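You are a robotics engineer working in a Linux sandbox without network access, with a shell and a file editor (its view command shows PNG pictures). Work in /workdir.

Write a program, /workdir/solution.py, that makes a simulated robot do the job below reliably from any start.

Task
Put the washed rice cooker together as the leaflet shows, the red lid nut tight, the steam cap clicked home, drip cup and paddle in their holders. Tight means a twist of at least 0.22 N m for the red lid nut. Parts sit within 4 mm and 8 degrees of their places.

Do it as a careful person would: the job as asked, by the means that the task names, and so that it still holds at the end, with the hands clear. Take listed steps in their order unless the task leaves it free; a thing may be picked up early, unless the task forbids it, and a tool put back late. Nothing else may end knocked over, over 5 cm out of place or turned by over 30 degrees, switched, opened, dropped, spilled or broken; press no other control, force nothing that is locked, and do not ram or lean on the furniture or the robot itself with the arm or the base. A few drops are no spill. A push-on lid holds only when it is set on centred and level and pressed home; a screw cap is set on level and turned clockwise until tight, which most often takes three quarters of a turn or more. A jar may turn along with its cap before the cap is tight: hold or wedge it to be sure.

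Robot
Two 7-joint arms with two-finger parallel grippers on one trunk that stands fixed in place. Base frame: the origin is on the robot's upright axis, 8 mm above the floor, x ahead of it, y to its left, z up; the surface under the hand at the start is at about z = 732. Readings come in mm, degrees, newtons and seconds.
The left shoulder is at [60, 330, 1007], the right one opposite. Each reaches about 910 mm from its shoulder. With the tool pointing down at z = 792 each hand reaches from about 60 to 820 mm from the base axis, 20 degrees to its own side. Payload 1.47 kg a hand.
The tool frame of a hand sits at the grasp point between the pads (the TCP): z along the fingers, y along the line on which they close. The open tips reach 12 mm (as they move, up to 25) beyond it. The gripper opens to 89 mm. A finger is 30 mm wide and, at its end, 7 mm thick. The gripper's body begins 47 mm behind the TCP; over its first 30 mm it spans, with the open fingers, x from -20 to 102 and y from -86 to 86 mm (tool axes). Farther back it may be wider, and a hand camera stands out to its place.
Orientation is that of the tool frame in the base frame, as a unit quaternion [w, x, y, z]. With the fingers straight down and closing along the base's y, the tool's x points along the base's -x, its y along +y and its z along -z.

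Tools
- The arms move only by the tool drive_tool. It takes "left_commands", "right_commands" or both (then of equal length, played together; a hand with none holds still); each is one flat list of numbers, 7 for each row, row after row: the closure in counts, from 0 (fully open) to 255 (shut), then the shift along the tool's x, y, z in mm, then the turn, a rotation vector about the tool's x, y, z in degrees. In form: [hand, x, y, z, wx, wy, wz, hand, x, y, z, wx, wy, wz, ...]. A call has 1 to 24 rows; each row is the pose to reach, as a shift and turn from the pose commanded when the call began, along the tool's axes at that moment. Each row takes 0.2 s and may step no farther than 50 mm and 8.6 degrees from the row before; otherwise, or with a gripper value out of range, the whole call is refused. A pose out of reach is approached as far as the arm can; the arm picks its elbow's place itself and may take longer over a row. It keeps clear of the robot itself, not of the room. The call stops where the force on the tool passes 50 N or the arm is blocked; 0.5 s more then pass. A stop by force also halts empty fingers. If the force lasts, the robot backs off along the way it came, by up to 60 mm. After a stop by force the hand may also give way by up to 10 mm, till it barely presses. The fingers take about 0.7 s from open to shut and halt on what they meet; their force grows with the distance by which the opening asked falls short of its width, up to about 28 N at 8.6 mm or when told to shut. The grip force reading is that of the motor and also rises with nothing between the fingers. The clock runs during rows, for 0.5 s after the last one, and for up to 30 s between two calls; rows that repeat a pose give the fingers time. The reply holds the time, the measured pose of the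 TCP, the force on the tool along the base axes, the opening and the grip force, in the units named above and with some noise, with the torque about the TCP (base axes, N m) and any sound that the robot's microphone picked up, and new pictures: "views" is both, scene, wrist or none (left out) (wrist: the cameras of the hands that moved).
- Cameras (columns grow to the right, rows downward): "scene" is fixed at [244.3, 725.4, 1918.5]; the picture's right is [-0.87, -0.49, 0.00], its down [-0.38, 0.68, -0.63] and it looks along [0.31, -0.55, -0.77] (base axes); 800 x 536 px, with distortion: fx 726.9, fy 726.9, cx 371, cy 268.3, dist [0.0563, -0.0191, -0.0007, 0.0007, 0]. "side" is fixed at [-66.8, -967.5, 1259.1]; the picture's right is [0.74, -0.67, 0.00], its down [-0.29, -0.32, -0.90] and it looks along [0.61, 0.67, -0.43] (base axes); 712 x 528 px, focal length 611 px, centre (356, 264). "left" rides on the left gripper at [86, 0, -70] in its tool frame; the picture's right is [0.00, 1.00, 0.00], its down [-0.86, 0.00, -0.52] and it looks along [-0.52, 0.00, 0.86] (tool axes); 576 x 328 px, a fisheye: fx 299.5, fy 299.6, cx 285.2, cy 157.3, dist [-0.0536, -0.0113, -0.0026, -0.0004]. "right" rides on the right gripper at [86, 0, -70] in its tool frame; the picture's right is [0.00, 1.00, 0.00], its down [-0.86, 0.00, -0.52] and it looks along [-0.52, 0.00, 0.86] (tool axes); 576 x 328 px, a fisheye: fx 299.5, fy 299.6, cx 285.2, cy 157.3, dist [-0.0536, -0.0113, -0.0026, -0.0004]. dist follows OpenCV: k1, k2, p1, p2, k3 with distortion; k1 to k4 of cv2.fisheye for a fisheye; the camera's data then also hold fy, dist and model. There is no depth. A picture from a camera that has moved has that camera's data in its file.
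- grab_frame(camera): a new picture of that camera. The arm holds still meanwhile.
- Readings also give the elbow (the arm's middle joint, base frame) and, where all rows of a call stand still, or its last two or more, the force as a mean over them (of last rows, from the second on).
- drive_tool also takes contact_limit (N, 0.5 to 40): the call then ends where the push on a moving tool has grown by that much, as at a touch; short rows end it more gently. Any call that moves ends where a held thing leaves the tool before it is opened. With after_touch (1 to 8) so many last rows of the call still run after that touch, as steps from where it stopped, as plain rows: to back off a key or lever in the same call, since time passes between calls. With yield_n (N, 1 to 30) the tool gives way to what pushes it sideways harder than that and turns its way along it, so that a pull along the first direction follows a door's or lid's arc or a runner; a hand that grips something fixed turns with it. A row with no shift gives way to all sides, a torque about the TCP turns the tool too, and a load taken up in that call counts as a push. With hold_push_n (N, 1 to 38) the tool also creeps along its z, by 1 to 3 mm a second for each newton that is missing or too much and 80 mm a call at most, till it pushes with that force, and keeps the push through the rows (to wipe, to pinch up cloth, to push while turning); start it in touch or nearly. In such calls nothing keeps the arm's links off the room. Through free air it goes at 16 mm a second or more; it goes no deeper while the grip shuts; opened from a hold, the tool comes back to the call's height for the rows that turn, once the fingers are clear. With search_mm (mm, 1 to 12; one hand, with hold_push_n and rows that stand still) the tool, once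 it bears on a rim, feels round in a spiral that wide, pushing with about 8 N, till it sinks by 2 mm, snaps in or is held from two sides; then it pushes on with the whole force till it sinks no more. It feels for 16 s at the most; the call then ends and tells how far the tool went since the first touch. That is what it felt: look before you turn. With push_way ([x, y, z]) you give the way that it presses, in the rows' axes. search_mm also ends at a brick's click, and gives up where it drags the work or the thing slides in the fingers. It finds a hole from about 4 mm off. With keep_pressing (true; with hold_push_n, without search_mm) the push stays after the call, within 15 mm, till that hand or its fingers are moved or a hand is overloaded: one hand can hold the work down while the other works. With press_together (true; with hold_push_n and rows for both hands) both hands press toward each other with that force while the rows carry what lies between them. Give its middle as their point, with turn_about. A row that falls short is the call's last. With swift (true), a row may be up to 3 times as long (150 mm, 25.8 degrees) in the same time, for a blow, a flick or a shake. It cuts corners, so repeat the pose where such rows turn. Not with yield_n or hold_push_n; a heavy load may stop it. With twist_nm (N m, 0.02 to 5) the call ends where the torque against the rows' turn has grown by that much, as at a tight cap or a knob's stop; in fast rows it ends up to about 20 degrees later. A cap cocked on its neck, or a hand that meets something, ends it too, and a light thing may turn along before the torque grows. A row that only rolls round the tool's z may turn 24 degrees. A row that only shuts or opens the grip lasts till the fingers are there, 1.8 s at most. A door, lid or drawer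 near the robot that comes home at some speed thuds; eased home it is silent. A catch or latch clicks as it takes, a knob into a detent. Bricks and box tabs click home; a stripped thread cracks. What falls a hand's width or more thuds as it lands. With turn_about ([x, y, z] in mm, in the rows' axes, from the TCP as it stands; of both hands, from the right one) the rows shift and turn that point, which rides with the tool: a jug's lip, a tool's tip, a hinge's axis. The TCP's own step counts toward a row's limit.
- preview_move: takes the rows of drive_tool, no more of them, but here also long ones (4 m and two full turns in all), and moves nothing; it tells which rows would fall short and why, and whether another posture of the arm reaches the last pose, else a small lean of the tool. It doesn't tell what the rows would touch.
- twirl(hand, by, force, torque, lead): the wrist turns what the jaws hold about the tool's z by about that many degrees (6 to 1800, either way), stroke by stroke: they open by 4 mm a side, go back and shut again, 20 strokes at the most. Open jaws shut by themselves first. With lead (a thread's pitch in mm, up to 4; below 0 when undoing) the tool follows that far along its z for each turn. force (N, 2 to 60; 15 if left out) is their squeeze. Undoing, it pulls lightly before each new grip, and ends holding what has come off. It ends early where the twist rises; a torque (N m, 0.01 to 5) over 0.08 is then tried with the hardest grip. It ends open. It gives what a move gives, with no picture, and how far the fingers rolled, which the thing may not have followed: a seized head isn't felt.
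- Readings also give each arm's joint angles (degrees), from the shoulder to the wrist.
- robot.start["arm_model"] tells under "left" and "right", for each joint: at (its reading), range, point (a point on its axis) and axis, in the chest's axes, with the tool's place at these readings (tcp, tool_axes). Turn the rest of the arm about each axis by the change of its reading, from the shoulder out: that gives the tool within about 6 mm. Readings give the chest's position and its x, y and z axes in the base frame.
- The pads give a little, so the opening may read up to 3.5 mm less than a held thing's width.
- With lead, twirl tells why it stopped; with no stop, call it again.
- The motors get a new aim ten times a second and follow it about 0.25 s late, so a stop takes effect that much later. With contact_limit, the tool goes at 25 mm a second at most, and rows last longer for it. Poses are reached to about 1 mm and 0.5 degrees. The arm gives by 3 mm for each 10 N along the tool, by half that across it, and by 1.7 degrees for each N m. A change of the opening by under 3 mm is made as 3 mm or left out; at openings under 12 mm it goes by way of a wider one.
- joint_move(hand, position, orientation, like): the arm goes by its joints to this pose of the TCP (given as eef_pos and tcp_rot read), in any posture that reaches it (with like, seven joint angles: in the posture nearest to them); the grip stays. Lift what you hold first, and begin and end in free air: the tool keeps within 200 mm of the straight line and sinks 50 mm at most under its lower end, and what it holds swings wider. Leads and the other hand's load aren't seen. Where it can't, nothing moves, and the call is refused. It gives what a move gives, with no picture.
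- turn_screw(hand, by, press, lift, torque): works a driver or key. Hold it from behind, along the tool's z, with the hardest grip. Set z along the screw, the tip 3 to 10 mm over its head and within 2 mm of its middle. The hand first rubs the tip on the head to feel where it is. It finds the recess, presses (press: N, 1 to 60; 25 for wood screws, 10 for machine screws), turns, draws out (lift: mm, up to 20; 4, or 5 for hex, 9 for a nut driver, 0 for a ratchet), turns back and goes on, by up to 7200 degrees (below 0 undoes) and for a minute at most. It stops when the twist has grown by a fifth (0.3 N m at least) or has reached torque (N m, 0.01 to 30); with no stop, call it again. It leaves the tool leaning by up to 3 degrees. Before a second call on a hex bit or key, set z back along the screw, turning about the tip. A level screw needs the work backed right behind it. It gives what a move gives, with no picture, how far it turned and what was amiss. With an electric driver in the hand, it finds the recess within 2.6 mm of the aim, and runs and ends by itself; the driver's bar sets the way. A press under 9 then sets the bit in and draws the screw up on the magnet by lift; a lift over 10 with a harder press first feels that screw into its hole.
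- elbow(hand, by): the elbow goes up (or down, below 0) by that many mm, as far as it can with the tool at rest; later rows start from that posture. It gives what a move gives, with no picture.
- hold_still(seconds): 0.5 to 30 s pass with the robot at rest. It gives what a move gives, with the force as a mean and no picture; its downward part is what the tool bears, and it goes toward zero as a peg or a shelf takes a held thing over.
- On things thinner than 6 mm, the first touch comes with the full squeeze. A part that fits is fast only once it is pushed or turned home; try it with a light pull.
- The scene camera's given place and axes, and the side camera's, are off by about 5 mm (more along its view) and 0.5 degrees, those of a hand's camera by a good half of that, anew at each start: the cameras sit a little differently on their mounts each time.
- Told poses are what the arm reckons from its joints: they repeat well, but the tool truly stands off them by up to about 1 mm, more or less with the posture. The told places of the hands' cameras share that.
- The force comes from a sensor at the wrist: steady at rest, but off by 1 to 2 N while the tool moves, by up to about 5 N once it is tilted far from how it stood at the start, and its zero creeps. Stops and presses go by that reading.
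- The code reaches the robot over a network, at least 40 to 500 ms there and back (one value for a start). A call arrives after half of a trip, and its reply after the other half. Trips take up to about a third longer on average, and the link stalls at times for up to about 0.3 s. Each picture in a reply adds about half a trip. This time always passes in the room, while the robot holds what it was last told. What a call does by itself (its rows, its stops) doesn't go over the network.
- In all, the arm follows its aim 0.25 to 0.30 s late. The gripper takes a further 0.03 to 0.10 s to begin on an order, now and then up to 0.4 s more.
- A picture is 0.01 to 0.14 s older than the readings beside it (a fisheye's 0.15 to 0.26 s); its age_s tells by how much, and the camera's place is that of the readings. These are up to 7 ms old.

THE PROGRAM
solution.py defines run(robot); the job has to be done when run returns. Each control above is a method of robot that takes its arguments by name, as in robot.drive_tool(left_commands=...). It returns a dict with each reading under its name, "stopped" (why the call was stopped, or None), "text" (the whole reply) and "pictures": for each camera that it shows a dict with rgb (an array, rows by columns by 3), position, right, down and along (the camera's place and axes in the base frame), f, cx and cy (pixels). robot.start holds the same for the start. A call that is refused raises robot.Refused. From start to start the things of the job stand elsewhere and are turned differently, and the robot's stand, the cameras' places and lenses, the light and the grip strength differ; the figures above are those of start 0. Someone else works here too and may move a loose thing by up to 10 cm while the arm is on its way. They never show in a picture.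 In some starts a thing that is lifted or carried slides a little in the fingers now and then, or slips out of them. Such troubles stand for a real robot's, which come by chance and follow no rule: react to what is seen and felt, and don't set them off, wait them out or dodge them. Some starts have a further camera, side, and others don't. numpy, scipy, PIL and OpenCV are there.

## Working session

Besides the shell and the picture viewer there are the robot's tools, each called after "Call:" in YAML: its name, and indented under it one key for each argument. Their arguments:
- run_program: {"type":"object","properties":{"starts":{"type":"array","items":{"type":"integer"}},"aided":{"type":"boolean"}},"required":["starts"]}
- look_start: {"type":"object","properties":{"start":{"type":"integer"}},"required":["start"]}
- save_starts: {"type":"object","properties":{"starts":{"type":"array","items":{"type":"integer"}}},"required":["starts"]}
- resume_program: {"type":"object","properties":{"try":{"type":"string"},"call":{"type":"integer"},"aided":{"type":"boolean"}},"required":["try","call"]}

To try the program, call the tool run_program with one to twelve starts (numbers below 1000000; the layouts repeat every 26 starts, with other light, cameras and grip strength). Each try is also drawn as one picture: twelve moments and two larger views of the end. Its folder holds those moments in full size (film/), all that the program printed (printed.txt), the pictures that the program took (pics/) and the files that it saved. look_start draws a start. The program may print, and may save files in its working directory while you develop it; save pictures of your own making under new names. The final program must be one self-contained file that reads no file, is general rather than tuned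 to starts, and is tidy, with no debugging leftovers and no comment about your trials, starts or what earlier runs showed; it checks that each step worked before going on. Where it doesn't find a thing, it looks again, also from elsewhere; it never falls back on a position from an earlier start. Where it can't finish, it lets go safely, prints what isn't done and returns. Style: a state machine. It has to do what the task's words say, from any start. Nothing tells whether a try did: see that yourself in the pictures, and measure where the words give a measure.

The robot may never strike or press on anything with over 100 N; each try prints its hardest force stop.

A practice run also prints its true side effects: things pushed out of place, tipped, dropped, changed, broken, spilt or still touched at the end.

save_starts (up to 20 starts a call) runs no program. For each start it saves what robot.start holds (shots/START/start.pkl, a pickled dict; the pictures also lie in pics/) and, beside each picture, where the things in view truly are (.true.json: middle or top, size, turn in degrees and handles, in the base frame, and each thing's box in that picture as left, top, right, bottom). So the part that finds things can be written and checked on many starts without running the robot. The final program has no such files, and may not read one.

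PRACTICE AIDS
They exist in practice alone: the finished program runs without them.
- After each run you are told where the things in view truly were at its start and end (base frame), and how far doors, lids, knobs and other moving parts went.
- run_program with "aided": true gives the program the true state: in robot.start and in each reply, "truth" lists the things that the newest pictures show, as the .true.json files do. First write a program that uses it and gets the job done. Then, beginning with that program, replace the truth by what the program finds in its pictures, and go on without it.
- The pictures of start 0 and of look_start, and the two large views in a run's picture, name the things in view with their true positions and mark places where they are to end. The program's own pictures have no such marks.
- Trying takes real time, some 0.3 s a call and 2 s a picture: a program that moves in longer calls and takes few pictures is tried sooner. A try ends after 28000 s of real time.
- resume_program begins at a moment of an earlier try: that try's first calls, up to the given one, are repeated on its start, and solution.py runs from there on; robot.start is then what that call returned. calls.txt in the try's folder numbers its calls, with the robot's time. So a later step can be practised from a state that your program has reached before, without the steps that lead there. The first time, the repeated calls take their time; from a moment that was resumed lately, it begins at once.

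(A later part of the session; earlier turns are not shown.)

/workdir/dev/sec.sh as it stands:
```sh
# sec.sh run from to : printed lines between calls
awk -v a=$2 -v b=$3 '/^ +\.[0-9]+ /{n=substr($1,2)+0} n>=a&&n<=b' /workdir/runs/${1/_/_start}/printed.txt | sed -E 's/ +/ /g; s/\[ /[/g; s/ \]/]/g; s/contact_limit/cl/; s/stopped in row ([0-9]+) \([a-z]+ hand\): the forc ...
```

```bash
cd /workdir; cat src/c_vision.py; cat dev/hook.py dev/mk.sh
```

```text
# ---------------------------------------------------------------- seeing

TABLE_ABOUT = 732
SURE = .52
FLAT_TOPS = ('block', 'lid')
ON_TABLE = (3, 3, .7, 0, 0, 3)
IN_PLACE = (1.5, 1.5, .7, 0, 0, 1)
IN_HAND = (2, .5, 2, 1.5, 3, 1.5)
LEANING = (1.5, 1.5, .7, 0, 3, 1)
SLID = (3, .5, 4, 3, 3, 1.5)
SEARCHED = (9, 9, 1, 0, 0, 9)
PROPPED = (9, 9, 12, 9, 9, 9)


class View:
    """A picture from a hand's fisheye camera, with maps of its edges and colours."""

    def __init__(self, picture, hand, opening, mount):
        told = frame(picture['position'], turn_of(np.transpose([picture[k] for k in ('right', 'down', 'along')])))
        self.pose, self.hand = told @ mount, hand
        self.focal, self.centre = vec(picture['f'], picture['fy']), vec(picture['cx'], picture['cy'])
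        self.bend = np.r_[picture['dist'][::-1], 1]
        rgb = picture['rgb'].astype(np.float32)
        self.light = cv2.GaussianBlur((rgb / 255) ** 2.2, (0, 0), .6)
        self.log = np.log(cv2.GaussianBlur(rgb, (0, 0), .9) + 12)
        gx, gy = (cv2.Sobel(self.log, cv2.CV_32F, *way, scale=1 / 8) for way in ((1, 0), (0, 1)))
        xx, yy, xy = (gx * gx).mean(2), (gy * gy).mean(2), (gx * gy).mean(2)
        self.grain = cv2.GaussianBlur(np.dstack([xx - yy, 2 * xy]) / (xx + yy + .035 ** 2)[..., None], (0, 0), .8)
        rows, columns = np.indices(rgb.shape[:2])
        self.clear = (np.hypot(columns - self.centre[0], rows - self.centre[1]) < .98 * self.focal[0]).astype(np.uint8)
        self.clear[:3] = self.clear[-14:] = self.clear[:, :3] = self.clear[:, -3:] = 0
        for box in finger_boxes(opening) if opening is not None else ():
            self.blot(self.clear, apply(hand, box.outline()))
        warmth = cv2.blur(self.log @ WARMER, (5, 5))
        self.bare = np.clip(1.9 - warmth + np.percentile(warmth[self.clear > 0], 25), .25, 1)

    def project(self, points):
        local = (points - self.pose[:3, 3]) @ self.pose[:3, :3]
        r = np.hypot(local[..., 0], local[..., 1]) + 1e-9
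        angle = np.minimum(np.arctan2(r, local[..., 2]), 1.35)
        return local[..., :2] * (angle * np.polyval(self.bend, angle ** 2) / r)[..., None] * self.focal + self.centre

    def blot(self, mask, points, value=0):
        cv2.fillConvexPoly(mask, cv2.convexHull(self.project(points).round().astype(np.int32)), value)

    def overlooks(self, places, steepness=.68):
        """Whether the camera looks down on each place steeply enough."""
        return unit(self.pose[:3, 3] - places)[..., 2] > steepness

    def faces(self, place):
        return unit(place - self.pose[:3, 3]) @ self.pose[:3, 2] > .35

    def shows(self, place):
        return self.overlooks(place, .45) and self.lookup(self.clear, self.project(place))

    def lookup(self, image, pixels):
        index = np.clip(pixels + .5, 0, vec(*image.shape[1::-1]) - 1).astype(np.int32)
        return image[index[..., 1], index[..., 0]]

    def trace(self, poses, edges):
        """Pixels and normals in the picture of edges placed at each of the poses."""
        turn = poses[:, :3, :3].transpose(0, 2, 1)
        points = edges[:, :3] @ turn + poses[:, None, :3, 3]
        pixels = self.project(points)
        return pixels, unit(self.project(points + .2 * edges[:, 3:] @ turn) - pixels)[..., ::-1] * (-1, 1)

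    def snap(self, pixels, normals, reach):
        """How far along each normal the nearest strong edge lies; nan where there is none."""
        steps = np.arange(-reach - 1, reach + 1.1, .5)
        line = pixels[:, None] + normals[:, None] * steps[:, None]
        along = normals[:, None, ::-1] * (-1, 1)
        profile = sum(cv2.remap(self.light, (line + k * along).astype(np.float32), None, cv2.INTER_CUBIC)
                      for k in (-1.2, 0, 1.2)).clip(0) / 3
        slope = norm(profile[:, 2:] - profile[:, :-2])
        shade = np.log(profile ** (1 / 2.2) + .08)
        contrast = norm(shade[:, 4:] - shade[:, :-4])
        before, here, after = slope[:, :-2], slope[:, 1:-1], slope[:, 2:]
        free = self.lookup(self.clear, line) > 0
        peak = (here >= before) & (here > after) & (contrast > .07) & free[:, 4:] & free[:, :-4]
        merit = peak * np.sqrt(contrast) * np.exp(-.8 * (steps[2:-2] / reach) ** 2)
        offset = steps[2:-2] + .25 * (before - after) / np.minimum(before - 2 * here + after, -1e-9)
        best = np.arange(len(pixels)), merit.argmax(1)
        return np.where(peak[best], offset[best], np.nan)


class Patch:
    """A view's pixels round a centre, and how far each of them has the colours of a part."""

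    def __init__(self, view, part, centre):
        width = 2 * part.radius + 26
        size = int(min(width / .7, 220))
        self.view, self.part = view, part
        self.zoom = size * norm(centre - view.pose[:3, 3]) / (view.focal[0] * width)
        self.offset = size / 2 - self.zoom * view.project(centre)
        mask, log = (cv2.warpAffine(image, np.c_[self.zoom * np.eye(2), self.offset], (size, size))
                     for image in (view.clear, view.log))
        self.mask = mask > 0
        self.ends = np.cumsum([len(solid.outline()) for solid in part.solids])[:-1]
        self.colours = []
        for blob in part.blobs if self.mask.any() else ():
            values = log[self.mask] @ blob.colour
            ground, peak = np.percentile(values, (35, 96))
            self.colours.append(np.clip((values - ground) / max(peak - ground, 1.1) * 4 - 1.8, 0, 1))

    def overlap(self, pose):
        """How many pixels lie both in the part's silhouette and its colours, and how many in either or are hidden."""
        corners = self.view.project(apply(pose, self.part.hull)) * self.zoom + self.offset
        outlines = [cv2.convexHull(points) for points in np.split(corners.round().astype(np.int32), self.ends)]
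        counts = np.zeros(2)
        for blob, colour in zip(self.part.blobs, self.colours):
            shape = np.zeros(self.mask.shape, np.uint8)
            for outline in outlines[blob.first:]:
                cv2.fillConvexPoly(shape, outline, 1)
            seen = shape[self.mask]
            counts += colour @ seen * vec(1, -1) + (0, colour.sum() + .6 * seen.sum() + .4 * shape.sum())
        return counts


def resemblance(patches, pose):
    both, either = sum(patch.overlap(pose) for patch in patches)
    return both / (either + 1)


def climb(patches, pose, steps):
    """Shifts and turns a part by the steps (6 sizes, base axes) for as long as its silhouettes fit better."""
    best, steps = resemblance(patches, pose), np.diag(steps)[np.flatnonzero(steps)]
    for _ in range(6):
        before = best
        for step in np.r_[steps, -steps]:
            trial = varied(pose, [step], patches[0].part.level(pose))[0]
            pose, best = best_fit([(pose, best), (trial, resemblance(patches, trial))])
        if best == before:
            break
    return pose, best


def agreement(views, edges, poses):
    """For each pose, how well the edges (one array for each view) lie on edges of the pictures."""
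    total, seen = np.zeros(len(poses)), np.zeros(len(poses))
    for view, lines in zip(views, edges):
        pixels, normals = view.trace(poses, lines)
        grain, clear = view.lookup(view.grain, pixels), view.lookup(view.clear, pixels)
        x, y = normals[..., 0], normals[..., 1]
        total += (clear * (grain[..., 0] * (x * x - y * y) + grain[..., 1] * 2 * x * y)).sum(1)
        seen += clear.sum(1)
    return total / np.maximum(seen, .6 * max(map(len, edges)) + 1)


def varied(pose, changes, pivot=frame()):
    """The pose shifted and turned by each row (x, y, z, turn about x, y, z) of changes, in its frame pivot."""
    changes = np.array(changes, float)
    steps = np.tile(np.eye(4), (len(changes), 1, 1))
    steps[:, :3, :3], steps[:, :3, 3] = rotation(changes[:, 3:]), changes[:, :3]
    return pose @ pivot @ steps @ inv(pivot)


def grid(*spans):
    """All combinations of values; each span is (limit, step), or 0 for a value that stays 0."""
    return list(itertools.product(*(np.arange(-span[0], span[0] + 1e-6, span[1]) if span else [0] for span in spans)))


def sweep(views, edges, pose, changes, pivot=frame()):
    poses = varied(pose, changes, pivot)
    scores = [agreement(views, edges, some) for some in np.array_split(poses, 1 + len(poses) // 2000)]
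    return poses[np.concatenate(scores).argmax()]


def fit(views, edges, guess, spread, prior=None, pivot=frame(), reaches=(4, 3, 2, 2)):
    """Refines a pose on the pictures' edges, with spread (6 sigmas) round prior. Gives it and its share of hits."""
    pose, prior = guess, guess if prior is None else prior
    stiffness = 1 / np.square(np.maximum(spread, 1e-3))
    for reach in reaches:
        probes = varied(pose, np.r_[np.zeros((1, 6)), .01 * np.eye(6)], pivot)
        slopes, offsets = [], []
        for view, lines in zip(views, edges):
            pixels, normals = view.trace(probes, lines)
            clear = view.lookup(view.clear, pixels[0]) > 0
            if clear.any():
                slopes.append(((pixels[1:] - pixels[0]) * normals[0]).sum(2).T[clear] / .01)
                offsets.append(view.snap(pixels[0, clear], normals[0, clear], reach))
        if not offsets:
            return guess, 0
        slopes, offsets = np.vstack(slopes), np.nan_to_num(np.concatenate(offsets), nan=1e3)
        away, step = inv(prior @ pivot) @ pose @ pivot, np.zeros(6)
        for scale in np.geomspace(reach, reach / 2.2, 6):
            weights = 1 / (1 + ((offsets - slopes @ step) / scale) ** 2) ** 2
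            step = np.linalg.solve(slopes.T @ (slopes * weights[:, None]) + np.diag(stiffness),
                                   slopes.T @ (weights * offsets) - stiffness * np.r_[away[:3, 3], turn_of(away)])
        pose = varied(pose, [step], pivot)[0]
    return pose, (abs(offsets - slopes @ step) < 1).sum() / max(len(offsets), .35 * max(map(len, edges)), 10)


def best_fit(fits):
    return max(fits, key=lambda found: found[1])


def camera_mount(pictures):
    """How the camera really sits against its told place, from (picture, hand pose) pairs with open fingers."""
    views = [View(picture, hand, None, frame()) for picture, hand in pictures]
    for view in views:
        view.pose = inv(view.hand) @ view.pose
    edges = [np.vstack([line.edges() for line in OPEN_FINGERS])] * len(views)
    guesses = varied(frame(), grid((9, .75), (9, .75), (6, 2), 0, 0, 0))
    seen, share = best_fit(fit(views, edges, guess, (5, 5, 5, .3, .3, .3), frame(), frame(CAMERA_AT))
                           for guess in guesses[np.argsort(-agreement(views, edges, guesses))[:4]])
    return inv(views[0].pose) @ inv(seen) @ views[0].pose, share


class World:
    """Where the table and the things are believed to be."""

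    def __init__(self):
        self.table = TABLE_ABOUT
        self.poses = {}

    def gap(self, points, skip=(), extra=None):
        """Distance of each point from the nearest thing."""
        gap = np.full(points.shape[:-1], 150.0)
        for name, pose in {**self.poses, **(extra or {})}.items():
            near = norm(points - pose[:3, 3]) < 260
            if name not in skip and near.any():
                local = apply(inv(pose), points[near])
                gap[near] = np.min([gap[near]] + [solid.distance(local) for solid in KIT[name].solids], 0)
        return gap

    def edges(self, name, pose, views):
        """For each view, those of the thing's marks that nothing hides."""
        return [self.visible(name, pose, view.pose[:3, 3]) for view in views]

    def visible(self, name, pose, eye):
        marks = [*KIT[name].marks, *KIT[name].underside * (tilt_of(pose) > 30)]
        lines = np.vstack([mark.edges(apply(inv(pose), eye)) for mark in marks])
        return lines[self.in_sight(apply(pose, lines[:, :3]), eye, extra={name: pose})]

    def in_sight(self, points, eye, skip=(), extra=None):
        rays = points[..., None, :] + unit(eye - points)[..., None, :] * np.linspace(2.5, 5, 50).cumsum()[:, None]
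        return self.gap(rays, skip, extra).min(-1) > -.3

    def track(self, name, views, prior, spread, pivot=frame()):
        """Fits a thing that is expected near prior; a fit farther off wins only where it is clearly better."""
        edges = self.edges(name, prior, views)
        near, share = fit(views, edges, prior, spread, prior, pivot)
        loosest = np.argsort(spread[:3])[1:]
        guess = sweep(views, edges, prior, grid(*(i in loosest and (3 * spread[i], .7) for i in range(6))), pivot)
        far, better = fit(views, self.edges(name, guess, views), guess, spread, prior, pivot)
        return (far, better) if better > share + .08 else (near, share)

    def hunt(self, name, views, guesses, spread, pivot, reach):
        """The best fit of a thing that may be up to reach pixels off any of the guesses."""
        reaches = np.geomspace(reach, 2, 5).round()
        rough = [(*fit(views, self.edges(name, guess, views), guess, spread, guess, pivot, reaches), guess)
                 for guess in guesses]
        return best_fit(fit(views, self.edges(name, pose, views), pose, spread, guess, pivot)
                        for pose, _, guess in sorted(rough, key=lambda found: -found[1])[:6])

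    def follow(self, name, riders, views):
        """Finds a thing in the views again if it was shoved aside, and moves its riders along with it."""
        old = self.poses[name]
        views = [view for view in views if view.shows(KIT[name].centre(old))]
        if len(views) > 1 and self.track(name, views, old, ON_TABLE)[1] < .45:
            edges = [lines[::1 + len(lines) // 50] for lines in self.edges(name, old, views[:1])]
            guess = sweep(views[:1], edges, old, grid((105, 3), (105, 3), 0, 0, 0, (44, 4)))
            pose, share = self.hunt(name, views, varied(guess, grid(0, 0, 0, 0, 0, (40, 8))), SEARCHED, frame(), 8)
            if share > .6:
                self.move([name, *riders], pose @ inv(old))

    def move(self, names, change):
        self.poses.update({name: change @ self.poses[name] for name in names})

    def let_fall(self, name):
        """Takes a lost part to lie on whatever is under its last place."""
        part, place = KIT[name], self.poses[name][:2, 3]
        for height in range(200, -1, -10):
            self.poses[name] = frame((*place, self.table + height)) @ part.attitudes()[0]
            if self.gap(apply(self.poses[name], part.hull), (name,)).min() < 8:
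                break

    def places(self, around=(680, -70), reach=(350, 750), height=0):
        return vec(*around[:2], self.table + height) + grid((reach[0], 7), (reach[1], 7), 0)

    def uncovered(self, view, name, plain=(), margin=0):
        """The view without the pixels that show known things, but for this one and the flat tops of the plain ones."""
        mask, rest = np.ones_like(view.clear), copy.copy(view)
        for other in KIT:
            if other != name and other in self.poses and view.faces(self.poses[other][:3, 3]):
< truncated lines 286-341 >
...utline at pose, turned about its axis so that its other marks fit as well."""
        part = KIT[name]
        if part.turns == ROUND or not isinstance(part.marks[0], Ring):
            return pose
        marks = np.vstack([mark.edges(1e4 * UP) for mark in part.marks[1:]])
        return sweep(views, [marks] * len(views), pose, grid(0, 0, 0, 0, 0, (180, 1)))

    def find_fallen(self, name, views, around, reach):
        """The pose of a part that lies near around in any way, and how sure that is."""
        part = KIT[name]
        step = 7 + part.blobs[0].inner / 20
        centres = vec(*around[:2], self.table + 108) + grid((reach, step), (reach, step), (102, step))
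        centres = centres[self.leeway(centres, name) < part.radius]
        if part.rests:
            return self.find_tumbled(name, views, centres)
        fits = [self.find(name, views, self.places(around, (reach, reach)))]
        if fits[0][1] < .7:
            pose, merit = self.find_propped(name, views, centres, step)
            fits.append((pose, merit - .1))
        return best_fit(fits)

    def leeway(self, points, name):
        """Distance of each point from the table or the nearest thing but this one."""
        return np.minimum(self.gap(points, (name,)), points[..., 2] - self.table)

    def find_tumbled(self, name, views, centres):
        """The pose of a small part near one of the centres, by its silhouettes and edges, and how sure that is."""
        part, fits = KIT[name], [(None, 0)]
        views = [self.uncovered(view, name, FLAT_TOPS, 3) for view in views]
        for centre, _ in self.candidates(name, views, centres, False):
            near = [view for view in views if view.shows(centre) and self.in_sight(centre, view.pose[:3, 3], (name,))]
            patches = [Patch(view, part, centre) for view in near]
            rough = [climb(patches, shifted(pose, centre - part.centre(pose)), (3, 3, 3, 0, 0, 0))
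                     for pose in part.attitudes() * (len(near) > 1)]
            for pose, _ in sorted(rough, key=lambda found: -found[1])[:10]:
                for steps, doubt in (((1.5, 1.5, 1.5, 0, 0, 6), 0), ((1.5, 1.5, 1.5, 6, 6, 6), .07)):
                    pose, _ = climb(patches, pose, steps)
                    edges = self.edges(name, pose, near)
                    pose, _ = fit(near, edges, pose, 2 * vec(*steps), pivot=part.level(pose), reaches=(5, 4, 3, 2, 2))
                    merit = math.sqrt(resemblance(patches, pose) * max(agreement(near, edges, pose[None])[0], 0) * 1.6)
                    hover = abs(self.leeway(apply(pose, part.hull), name).min())
                    fits.append((pose, merit - doubt - np.clip(.015 * (hover - 2), 0, .15)))
        return best_fit(fits)

    def fills(self, name, views, pose):
        """Whether a part's silhouettes at pose have its colours."""
        part = KIT[name]
        return resemblance([Patch(self.uncovered(view, name, FLAT_TOPS, 3), part, part.centre(pose))
                            for view in views], pose) > .42

    def opens_up(self, view, pose):
        """Whether the top of the cup at pose is its mouth, which has a bright rim."""
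        rim = rectangle(24, 10, 47.5).edges()[:, None]
        across = rim[..., :3] + np.cross(rim[..., 3:], UP) * np.r_[-5, -4, -1.5:2:.5][:, None]
        shade = view.lookup(view.log, view.project(apply(pose, across))).mean(2)
        return np.median(shade[:, 2:].max(1) - shade[:, :2].max(1)) > .02

    def find_propped(self, name, views, centres, step):
        """The pose of a large round part that lies tilted on or against other things, and how sure that is."""
        part, fits = KIT[name], [(None, 0)]
        middle, span = frame(part.middle * UP), (1.6 * step, .4 * step)
        attitudes = [spin(turn) @ tipped(tilt, part.middle, 0) for tilt in (-35, -10, 22) for turn in range(0, 360, 24)]
        for centre, score in self.candidates(name, views, centres, False)[:3]:
            near, guesses = [view for view in views if view.overlooks(centre, .45)], []
            edges = [part.marks[0].edges()] * len(near)
            for pose in frame(centre) @ attitudes:
                pose = sweep(near, edges, pose, grid(span, span, span, 0, 0, 0))
                guesses.append(fit(near, edges, pose, PROPPED, pivot=middle, reaches=(8, 5, 3, 2)))
            guesses.sort(key=lambda found: -found[1])
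            pose, share = self.hunt(name, near, [self.aligned(name, near, pose) for pose, _ in guesses[:8]],
                                    PROPPED, middle, 4)
            fits.append((pose, share * min(1, math.sqrt(2 * score))))
        return best_fit(fits)

    def find_block(self, views):
        """The block hardly stands out from the table, so it is found from the red pin in it."""
        home = KIT['pin'].on_block
        pin, _ = self.find('pin', views, self.places(height=home[2, 3]))
        if pin is None:
            return None, 0
        near = [view for view in views if view.overlooks(pin[:3, 3])]
        outline = [KIT['block'].marks[0].edges()] * len(near)
        pose = sweep(near, outline, pin @ inv(home), grid((2, 2), (2, 2), 0, 0, 0, (180, 2)), home)
        return fit(near, outline, pose, (9, 9, 1, 0, 0, 9))

    def set_block(self, pose, names):
        self.poses['block'] = pose
        self.poses.update({name: pose @ KIT[name].on_block for name in names})

    def take_stock(self, views):
        """Looks for the things that are not known yet; the first of them also gives the table's height."""
        for name in SEARCH_ORDER:
            if name not in self.poses:
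                pose, merit = self.find_block(views) if name == 'block' else \
                    self.find(name, views, self.places(), leeway=3 if self.poses else 24)
                if merit > SURE:
                    self.poses[name] = pose
                    self.table = np.median([self.poses[known][2, 3] for known in SEARCH_ORDER if known in self.poses])
                    if name == 'block':
                        self.set_block(pose, ON_BLOCK)
        for name in self.poses.keys() & SEARCH_ORDER:
            self.poses[name][2, 3] = self.table

    def seat_of(self, name):
        """Where the part belongs. Parts with play in their host are drawn towards the body's axis."""
        part, body = KIT[name], self.poses['body']
        seat = self.poses[part.host] @ part.seat
        if part.host in ('pot', 'gasket'):
            seat[:2, 3] = (seat[:2, 3] + body[:2, 3]) / 2
        if part.points_at:
            return frame(seat[:3, 3], (0, 0, bearing(apply(body, part.points_at) - seat[:3, 3])))
        return seat

    def nearest_seat(self, name):
        """Of the ways in which the part fits its seat, the one that takes the least turning."""
        part, pose, seat = KIT[name], self.poses[name], self.seat_of(name)
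        if part.turns == ROUND:
            return frame(seat[:3, 3], (0, 0, bearing(pose[:3, 0])))
        return min((seat @ spin(turn) for turn in part.turns), key=lambda turned: norm(turn_of(inv(pose) @ turned)))

    def centred(self, name):
        """The middle of the play that a seated part has."""
        pose = self.poses[name]
        if KIT[name].host == 'body':
            return self.nearest_seat(name)
        return shifted(pose, (self.poses['body'] - pose)[:3, 3] * (1, 1, 0))



# ================= dev hook
import pickle as _pk, time as _time, sys as _sys, traceback as _tb
np.set_printoptions(precision=1, suppress=True, linewidth=220)
_NAMES={'body':'rice cooker body','pot':'inner pot','insert':'steaming insert','gasket':'grey sealing gasket','plate':'steel pressure plate','lid':'cream lid shell','nut':'red lid nut','cap':'black steam cap','pin':'red float pin','weight':'pressure weight','paddle':'rice paddle','cup':'drip cup','block':'draining block'}
_SHORT={v:k for k,v in _NAMES.items()}
_MID={'body':(-8.5,2.5,74.5),'plate':(9.5,0,26.5),'pot':(0,0,56),'insert':(0,0,31),'gasket':(0,0,7),'lid':(0,0,20),'nut':(0,0,12),'cap':(0,0,13),'pin':(0,0,15),'weight':(0,0,13),'paddle':(0,0,82.5),'cup':(0,0,24),'block':(0,0,21)}
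class _Rec:
    def __init__(s, robot, save=True):
        s.r=robot; s.Refused=robot.Refused; s.start=robot.start; s.n=0; s.T={}; s.t=0; s.fresh=set()
        s.f=open('log.pkl','wb') if save else None; s.dump(('start',{},dict(robot.start))); s.truth(robot.start)
    def dump(s,x):
        if s.f: _pk.dump(x,s.f); s.f.flush()
    def truth(s,r):
        if 'truth' in r and r.get('pictures'):
            s.fresh={_SHORT.get(t['name']) for t in r['truth']}; s.T.update({_SHORT[t['name']]:t for t in r['truth'] if t['name'] in _SHORT})
    def __getattr__(s,k):
        def f(**kw):
            try: r=getattr(s.r,k)(**kw)
            except s.Refused as e: s.dump((k,kw,str(e))); print('    REFUSED',k,str(e)[:150]); raise
            s.n+=1; s.dump((k,kw,dict(r))); s.truth(r); s.t=r.get('time',s.t)
            side=kw.get('hand') or ('left' if 'left_commands' in kw else 'right')
            if k in('drive_tool','joint_move'):
                o={a:b for a,b in kw.items() if a in('contact_limit','twist_nm','yield_n','hold_push_n')}
                c=kw.get(side+'_commands')
                print('      .%d'%s.n,side[0],np.array(c[-7:]) if c else 'J %s'%np.round(r[side+'_joint angles']).astype(int),o or '',np.array(r[side+'_eef_pos']),'F',np.array(r[side+'_contact_force']),'T%.2f'%r[side+'_wrist_torque'][2],'w',r[side+'_width'],(r['stopped'] or '')[:70],*[l for l in r['text'].splitlines() if 'heard' in l])
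            return r
        return f
def _err(n,pose):
    t=_R.T.get(n)
    if t is None or pose is None: return '-' if pose is None else '@%s'%pose[:3,3]
    per=360/len(KIT[n].turns); e=apply(pose,_MID[n])-t['centre']
    return 'err %s yaw %.1f tilt %.1f/%d%s'%(e,((bearing(pose[:3,0])-t['yaw']-90+per/2)%per-per/2)*(per>20),tilt_of(pose),t['tilt'],'' if n in _R.fresh else ' stale')
def _patch():
    tr,fi=World.track,World.find
    def track(s,n,views,prior,spread,pivot=frame()):
        p,sh=tr(s,n,views,prior,spread,pivot); d=inv(prior@pivot)@p@pivot
        print('   track',_sys._getframe(1).f_code.co_name,n,'%.2f'%sh,'d',d[:3,3],turn_of(d),_err(n,p),'| prior',_err(n,prior)); _LOG.append((_R.n,_sys._getframe(1).f_code.co_name,n,views,prior,spread,pivot,p,sh,dict(s.poses),dict(_R.T),set(_R.fresh))) if _KEEP else 0
        return p,sh
    def find(s,n,*a,**k):
        p,m=fi(s,n,*a,**k); (m>0) and print('   find',n,'%.2f'%m,_err(n,p)); return p,m
    fp,hu=World.find_propped,World.hunt
    def find_propped(s,n,*a,**k):
        p,m=fp(s,n,*a,**k); print('   find',n,'%.2f'%m,_err(n,p),'propped'); return p,m
    def hunt(s,n,*a,**k):
        p,m=hu(s,n,*a,**k); (_sys._getframe(1).f_code.co_name in('see_held','follow','sight')) and print('   hunt',n,'%.2f'%m,_err(n,p)); return p,m
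    World.find_propped,World.hunt=find_propped,hunt
    World.track,World.find=track,find
    import inspect
    for k in _STATES:
        def wrap_(k,f):
            def g(s,*a):
                print('==',k,s.todo[:1],'call',_R.n,'t %.0f'%_R.t,'cpu %.0f'%_time.process_time())
                r=f(s,*a)
                if k=='plan' and s.todo and s.move: m=s.move; print('   move',m.side,m.kind,'w',m.grip.hold.width,'lean %.0f'%((180-tilt_of(m.grip.pose))*np.sign(m.grip.pose[2,0]+1e-6)),'cost %.1f'%m.cost,m.pick.joints.round(),m.put.joints.round())
                return r
            return g
        if hasattr(Job,k): setattr(Job,k,wrap_(k,getattr(Job,k)))
_STATES='survey take_nut advance look_again plan approach search grasp carry set_down align lower tighten run_down centre click press release check inspect recover put_back give_up finish recentre press_cap leave_nut put_aside turn_cup'.split()
def _inject():
    rng=np.random.default_rng(int(_R.start['left_eef_pos'][0]*10)+_SEED); carry=Job.carry; left=dict(_DROP)
    def c(s):
        mode=left.pop(s.name,None); arm=s.arm
        if mode=='tumble':
            p=(arm.pose@s.held)[:3,3]; sp=min(s.planner.free_spots(s.name),key=lambda q:norm(q[:3,3]-arm.chain.shoulder-(560,0,-270)))[:3,3]
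            for k in range(60):
                h=shifted(tool(bearing(sp-arm.chain.shoulder)+rng.uniform(-80,80),rng.uniform(40,75))@spin(rng.choice([-1,1])*rng.uniform(90,170)),sp+(0,0,55+k))
                j,st=arm.chain.solve([h])
                if np.isfinite(st[0]) and s.planner.arm_gap(arm.side,h[None],j,70,(s.name,))[0]>12: break
            s.travel(arm,h); arm.fingers(70); arm.fingers(0); s.check_hold()
        if mode=='slip':
            ferry,swing=arm.ferry,arm.swing
            def f(a,b,**o):
                if norm((a[0]-b[0])[:2,3])<100: return ferry(a,b,**o)
                del arm.ferry; t=rng.uniform(.1,1); print('   INJECT at %.2f'%t)
                P,J=arm.chain.between(a,b,np.array([t])); ferry(a,(P[0],J[0])); arm.fingers(arm.width+12); arm.fingers(0); s.check_hold()
            arm.ferry=f
        return carry(s)
    Job.carry=c; fin=Job.finish
    def f(s):
        if _DROP and len(s.todo)>1: print('Not done: SKIP',s.todo.pop(0)); s.failures=0; s.failed_moves=[]; return s.plan
        return fin(s)
    Job.finish=f
_DROP={}; _SEED=0; _PRE=False
_LOG=[]; _KEEP=False; _ONLY=None
def run(robot, save=True):
    global _R,_J
    if 'arm_model' not in robot.start: robot.start.update(ARM_MODEL)
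    _R=_Rec(robot,save); _inject(); _patch(); _J=Job(_R)
    if _ONLY: _J.todo=list(_ONLY)
    if _PRE:
        for a in _J.arms.values(): a.closure=1; a.fingers(OPEN)
        def stock(views):
            w=_J.world; w.table=_R.T['body']['foot_top_z'][0]; _R.grab_frame(camera='scene')
            for n,t in _R.T.items(): w.poses[n]=frame((*t['centre'][:2],t['foot_top_z'][0]),(0,0,t['yaw']+90))@frame(-vec(*_MID[n])*(1,1,0))
            if 'block' not in w.poses: w.poses['block']=w.poses['paddle']@inv(KIT['paddle'].on_block)
            _J.done=ORDER[:ORDER.index(_ONLY[0])]
            for n in _J.done: w.poses.setdefault(n,w.seat_of(n))
        _J.world.take_stock=stock
        def area(): _J.planner.area=np.float32([(450,-650),(880,-650),(880,400),(450,400)])
        _J.planner.mark_table=area
    try: _J.run()
    except Exception: print(_tb.format_exc())
    o=[]
    if _R.T:
        _R.grab_frame(camera='scene'); T=_R.T
        def seat(n): return frame() if n=='body' else seat(KIT[n].host)@KIT[n].seat
        B=frame(T['body']['centre'],(0,0,T['body']['yaw']+90))@frame(-vec(*_MID['body'])); B[2,3]=T['body']['foot_top_z'][0]
        for n in [n for n in ORDER if n in T]:
            e=norm(apply(inv(B),T[n]['centre'])-apply(seat(n),_MID[n]))
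            if e>2.9 or T[n]['tilt']>3: o.append('%s %.1f/%d'%(n,e,T[n]['tilt']))
    print('END',_J.todo[:1],'t%.0f'%_R.t,*o)
    if save: print('-'*2600)
cd /workdir; cat src/a_geom.py src/b_kit.py src/d_arm.py src/c_vision.py src/e_plan.py src/f_job.py > solution.py
if [ "$1" != final ]; then cat dev/hook.py dev/model.py >> solution.py; echo >> solution.py; echo "$1" >> solution.py; fi
python -c "import solution"
```

```bash
cd /workdir; sed -n 284,343p src/c_vision.py; bash dev/sec.sh 031_40 26 46 200
```

```text
        for other in KIT:
            if other != name and other in self.poses and view.faces(self.poses[other][:3, 3]):
                for i, solid in enumerate(KIT[other].solids):
                    view.blot(mask, apply(self.poses[other], solid.outline()), int(other in plain and i < 2))
        rest.clear = view.clear * cv2.erode(mask, np.ones((2 * margin + 1,) * 2))
        return rest

    def likeness(self, name, views, centres, on_table):
        """For each centre, how well the colours round it suit the thing."""
        total, seen = np.zeros(len(centres)), np.zeros(len(centres))
        spokes, blobs = Ring(1, 0).edges()[:, :3], KIT[name].blobs
        for view in views:
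            near = view.overlooks(centres, .68 if on_table else .45)
            for blob in blobs:
                inner, outer = (view.project(centres[near, None] + r * spokes) for r in (blob.inner, blob.outer))
                clear, image = view.lookup(view.clear, inner) * view.lookup(view.clear, outer), view.log @ blob.colour
                excess = np.clip(view.lookup(image, inner) - view.lookup(image, outer), -.5 * on_table, 1)
                total[near] += (clear * excess * (view.lookup(view.bare, outer) if on_table else 1)).sum(1)
                seen[near] += clear.sum(1)
        return total / np.maximum(seen, (10 if on_table else 20) * len(blobs))

    def candidates(self, name, views, centres, on_table):
        """The few centres, clear of the other things, at which the colours suit the thing best."""
        blob = KIT[name].blobs[0]
        scores, found = self.likeness(name, views, centres, on_table), []
        ring = .8 * blob.inner * Ring(1, 0).edges()[:, :3]
        for _ in range(40):
            centre, score = centres[scores.argmax()], scores.max()
            if score < .27 or len(found) == 5:
                break
            scores[norm(centres - centre) < 25] = 0
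            low = vec(*centre[:2], min(centre[2], self.table + 20)) if on_table else centre
            if self.gap(low + ring, (name,)).min() > 0:
                found.append((centre, score))
        return found

    def find(self, name, views, places, leeway=1):
        """The pose in which the thing stands upright at one of the places, and how sure that is."""
        part, fits = KIT[name], [(None, 0)]
        middle, spread = frame(part.middle * UP), (9, 9, leeway, 0, 0, 9)
        circular = isinstance(part.marks[0], Ring)
        outline = part.marks[0].edges() if circular else World().visible(name, frame(), 1e4 * UP)
        span = (min(.6 * (part.blobs[0].outer - part.blobs[0].inner), 27.5), 2.5)
        changes = grid(span, span, leeway > 4 and (leeway, 4), 0, 0, not circular and (180, 6))
        bare = [self.uncovered(view, name) for view in views]
        for centre, score in self.candidates(name, bare, places + part.middle * UP, True):
            if math.sqrt(score) < best_fit(fits)[1]:
                break
            near = [view for view in views if view.overlooks(centre)]
            pose = sweep(near, [outline] * len(near), frame(centre) @ inv(middle), changes)
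            pose, _ = fit(near, [outline] * len(near), pose, spread)
            guesses = [self.aligned(name, near, pose)] if circular else [pose, pose @ spin(90)]
            pose, share = self.hunt(name, near, guesses, spread, middle, 4)
            fits.append((pose, share * math.sqrt(score)))
        return best_fit(fits)

    def aligned(self, name, views, pose):
        """A thing with a round outline at pose, turned about its axis so that its other marks fit as well."""
        part = KIT[name]
        if part.turns == ROUND or not isinstance(part.marks[0], Ring):
 .26 l J [14 44 -4 75 -57 36 85] [829.6 252.9 930.5] F [0.2 -0.1 0.] T-0.04 w 88.8 
 track approach pot 0.95 d [-1. 0.5 1.4] [0 0 -0.7] err [0.6 1.7 2.7] yaw -0.2 tilt 0.0/0 | prior err [1.6 1.2 1.3] yaw 0.5 tilt 0.0/0
== grasp ['pot'] call 28 t 57 cpu 16
 .29 l [180 0 0 0 0 0 -0.] [829.6 253. 930.3] F [0.2 -0.1 0.] T-0.04 w 26.1 
 .30 l [180 -8.4 -1. 33. -0.6 0 0.5] [845.9 264.9 902.8] F [0.3 -0.2 -0.1] T-0.02 w 26.1 
 .31 l [180 -0.4 0.6 0.2 0 0 -0.] [846.7 264. 901.9] F [0.2 -0.3 0.2] T-0.02 w 26.1 
 .32 l [180 0 -0.3 -0.3 0 0 -0.] [845.8 264.8 902.5] F [0.4 -0.3 0.1] T-0.01 w 26.1 
 .33 l [180 -0.1 0.3 0.1 0 0 0.] [845.8 263. 901.8] F [0.3 -0.4 0.2] T-0.01 w 26.1 
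 .34 l [180 0.5 -0.4 0.2 0 0 0.] [846. 264.8 902.7] F [0.4 -0.3 0.1] T-0.01 w 26.1 
 .35 l [180 -0.2 0.3 0.1 0 0 0.] [846.6 263.8 901.8] F [0.5 -0.3 0.1] T0.00 w 26.1 
 .36 l [180 -21.9 0 18.4 0 0 0.] {'cl': 4} [846.2 264.6 873.7] F [0.4 -0.3 0.2] T-0.01 w 26.1 
 .37 l [180 -6.5 0 5.5 0 0 0.] {'cl': 3} [846.3 264.5 869.3] F [0.4 -0.2 1.1] T0.00 w 26.1 TOUCH9
 .38 l [180 -3.1 0 2.6 0 0 0.] {'cl': 3} [845.9 264.1 869.3] F [0.2 0 1.1] T-0.02 w 26.1 TOUCH5
 .39 l [180 0 0 0 0 0 -0.] [845.9 264.1 869.3] F [0.2 0 0.7] T-0.02 w 26.1 
 .40 l [255. 0 0 0 0 0 -0.] [845.9 264. 869.4] F [0.6 -0.6 0.8] T-0.08 w 12.9 
 .41 l [255. 27.9 26.3 -23.6 7.7 -0.1 9.2] [860 242. 906.5] F [-0.1 1.5 0.3] T0.14 w 13.5 
 .42 l [255. 37.4 -10.4 -31.5 0 0 0.] [860.4 241.5 953.4] F [0.5 -0.3 0.2] T0.00 w 0.0 stopped in row 13 (left hand): the held thing left the tool; the comma
Trouble: the inner pot slipped out of the fingers
== recover ['pot'] call 42 t 80 cpu 16
 .43 l [180 0 0 0 0 0 -0.] [860.5 241.4 953.5] F [0.4 -0.3 -0.1] T-0.01 w 26.1 
 .44 l [180 33.6 -9.4 -28.4 0 0 -0.] [859.9 241.2 998.2] F [0.4 -0.3 -0.3] T-0.01 w 26.1 
== search ['pot'] call 44 t 83 cpu 16
 .45 l J [30 47 -3 65 -59 55 94] [794.2 106.7 968.] F [0.2 -0.3 0.1] T-0.02 w 26.1 
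 .46 l [0 0 0 0 0 0 -0.] [793.9 106.2 968.1] F [0.4 -0.3 0.] T0.00 w 88.8 
```

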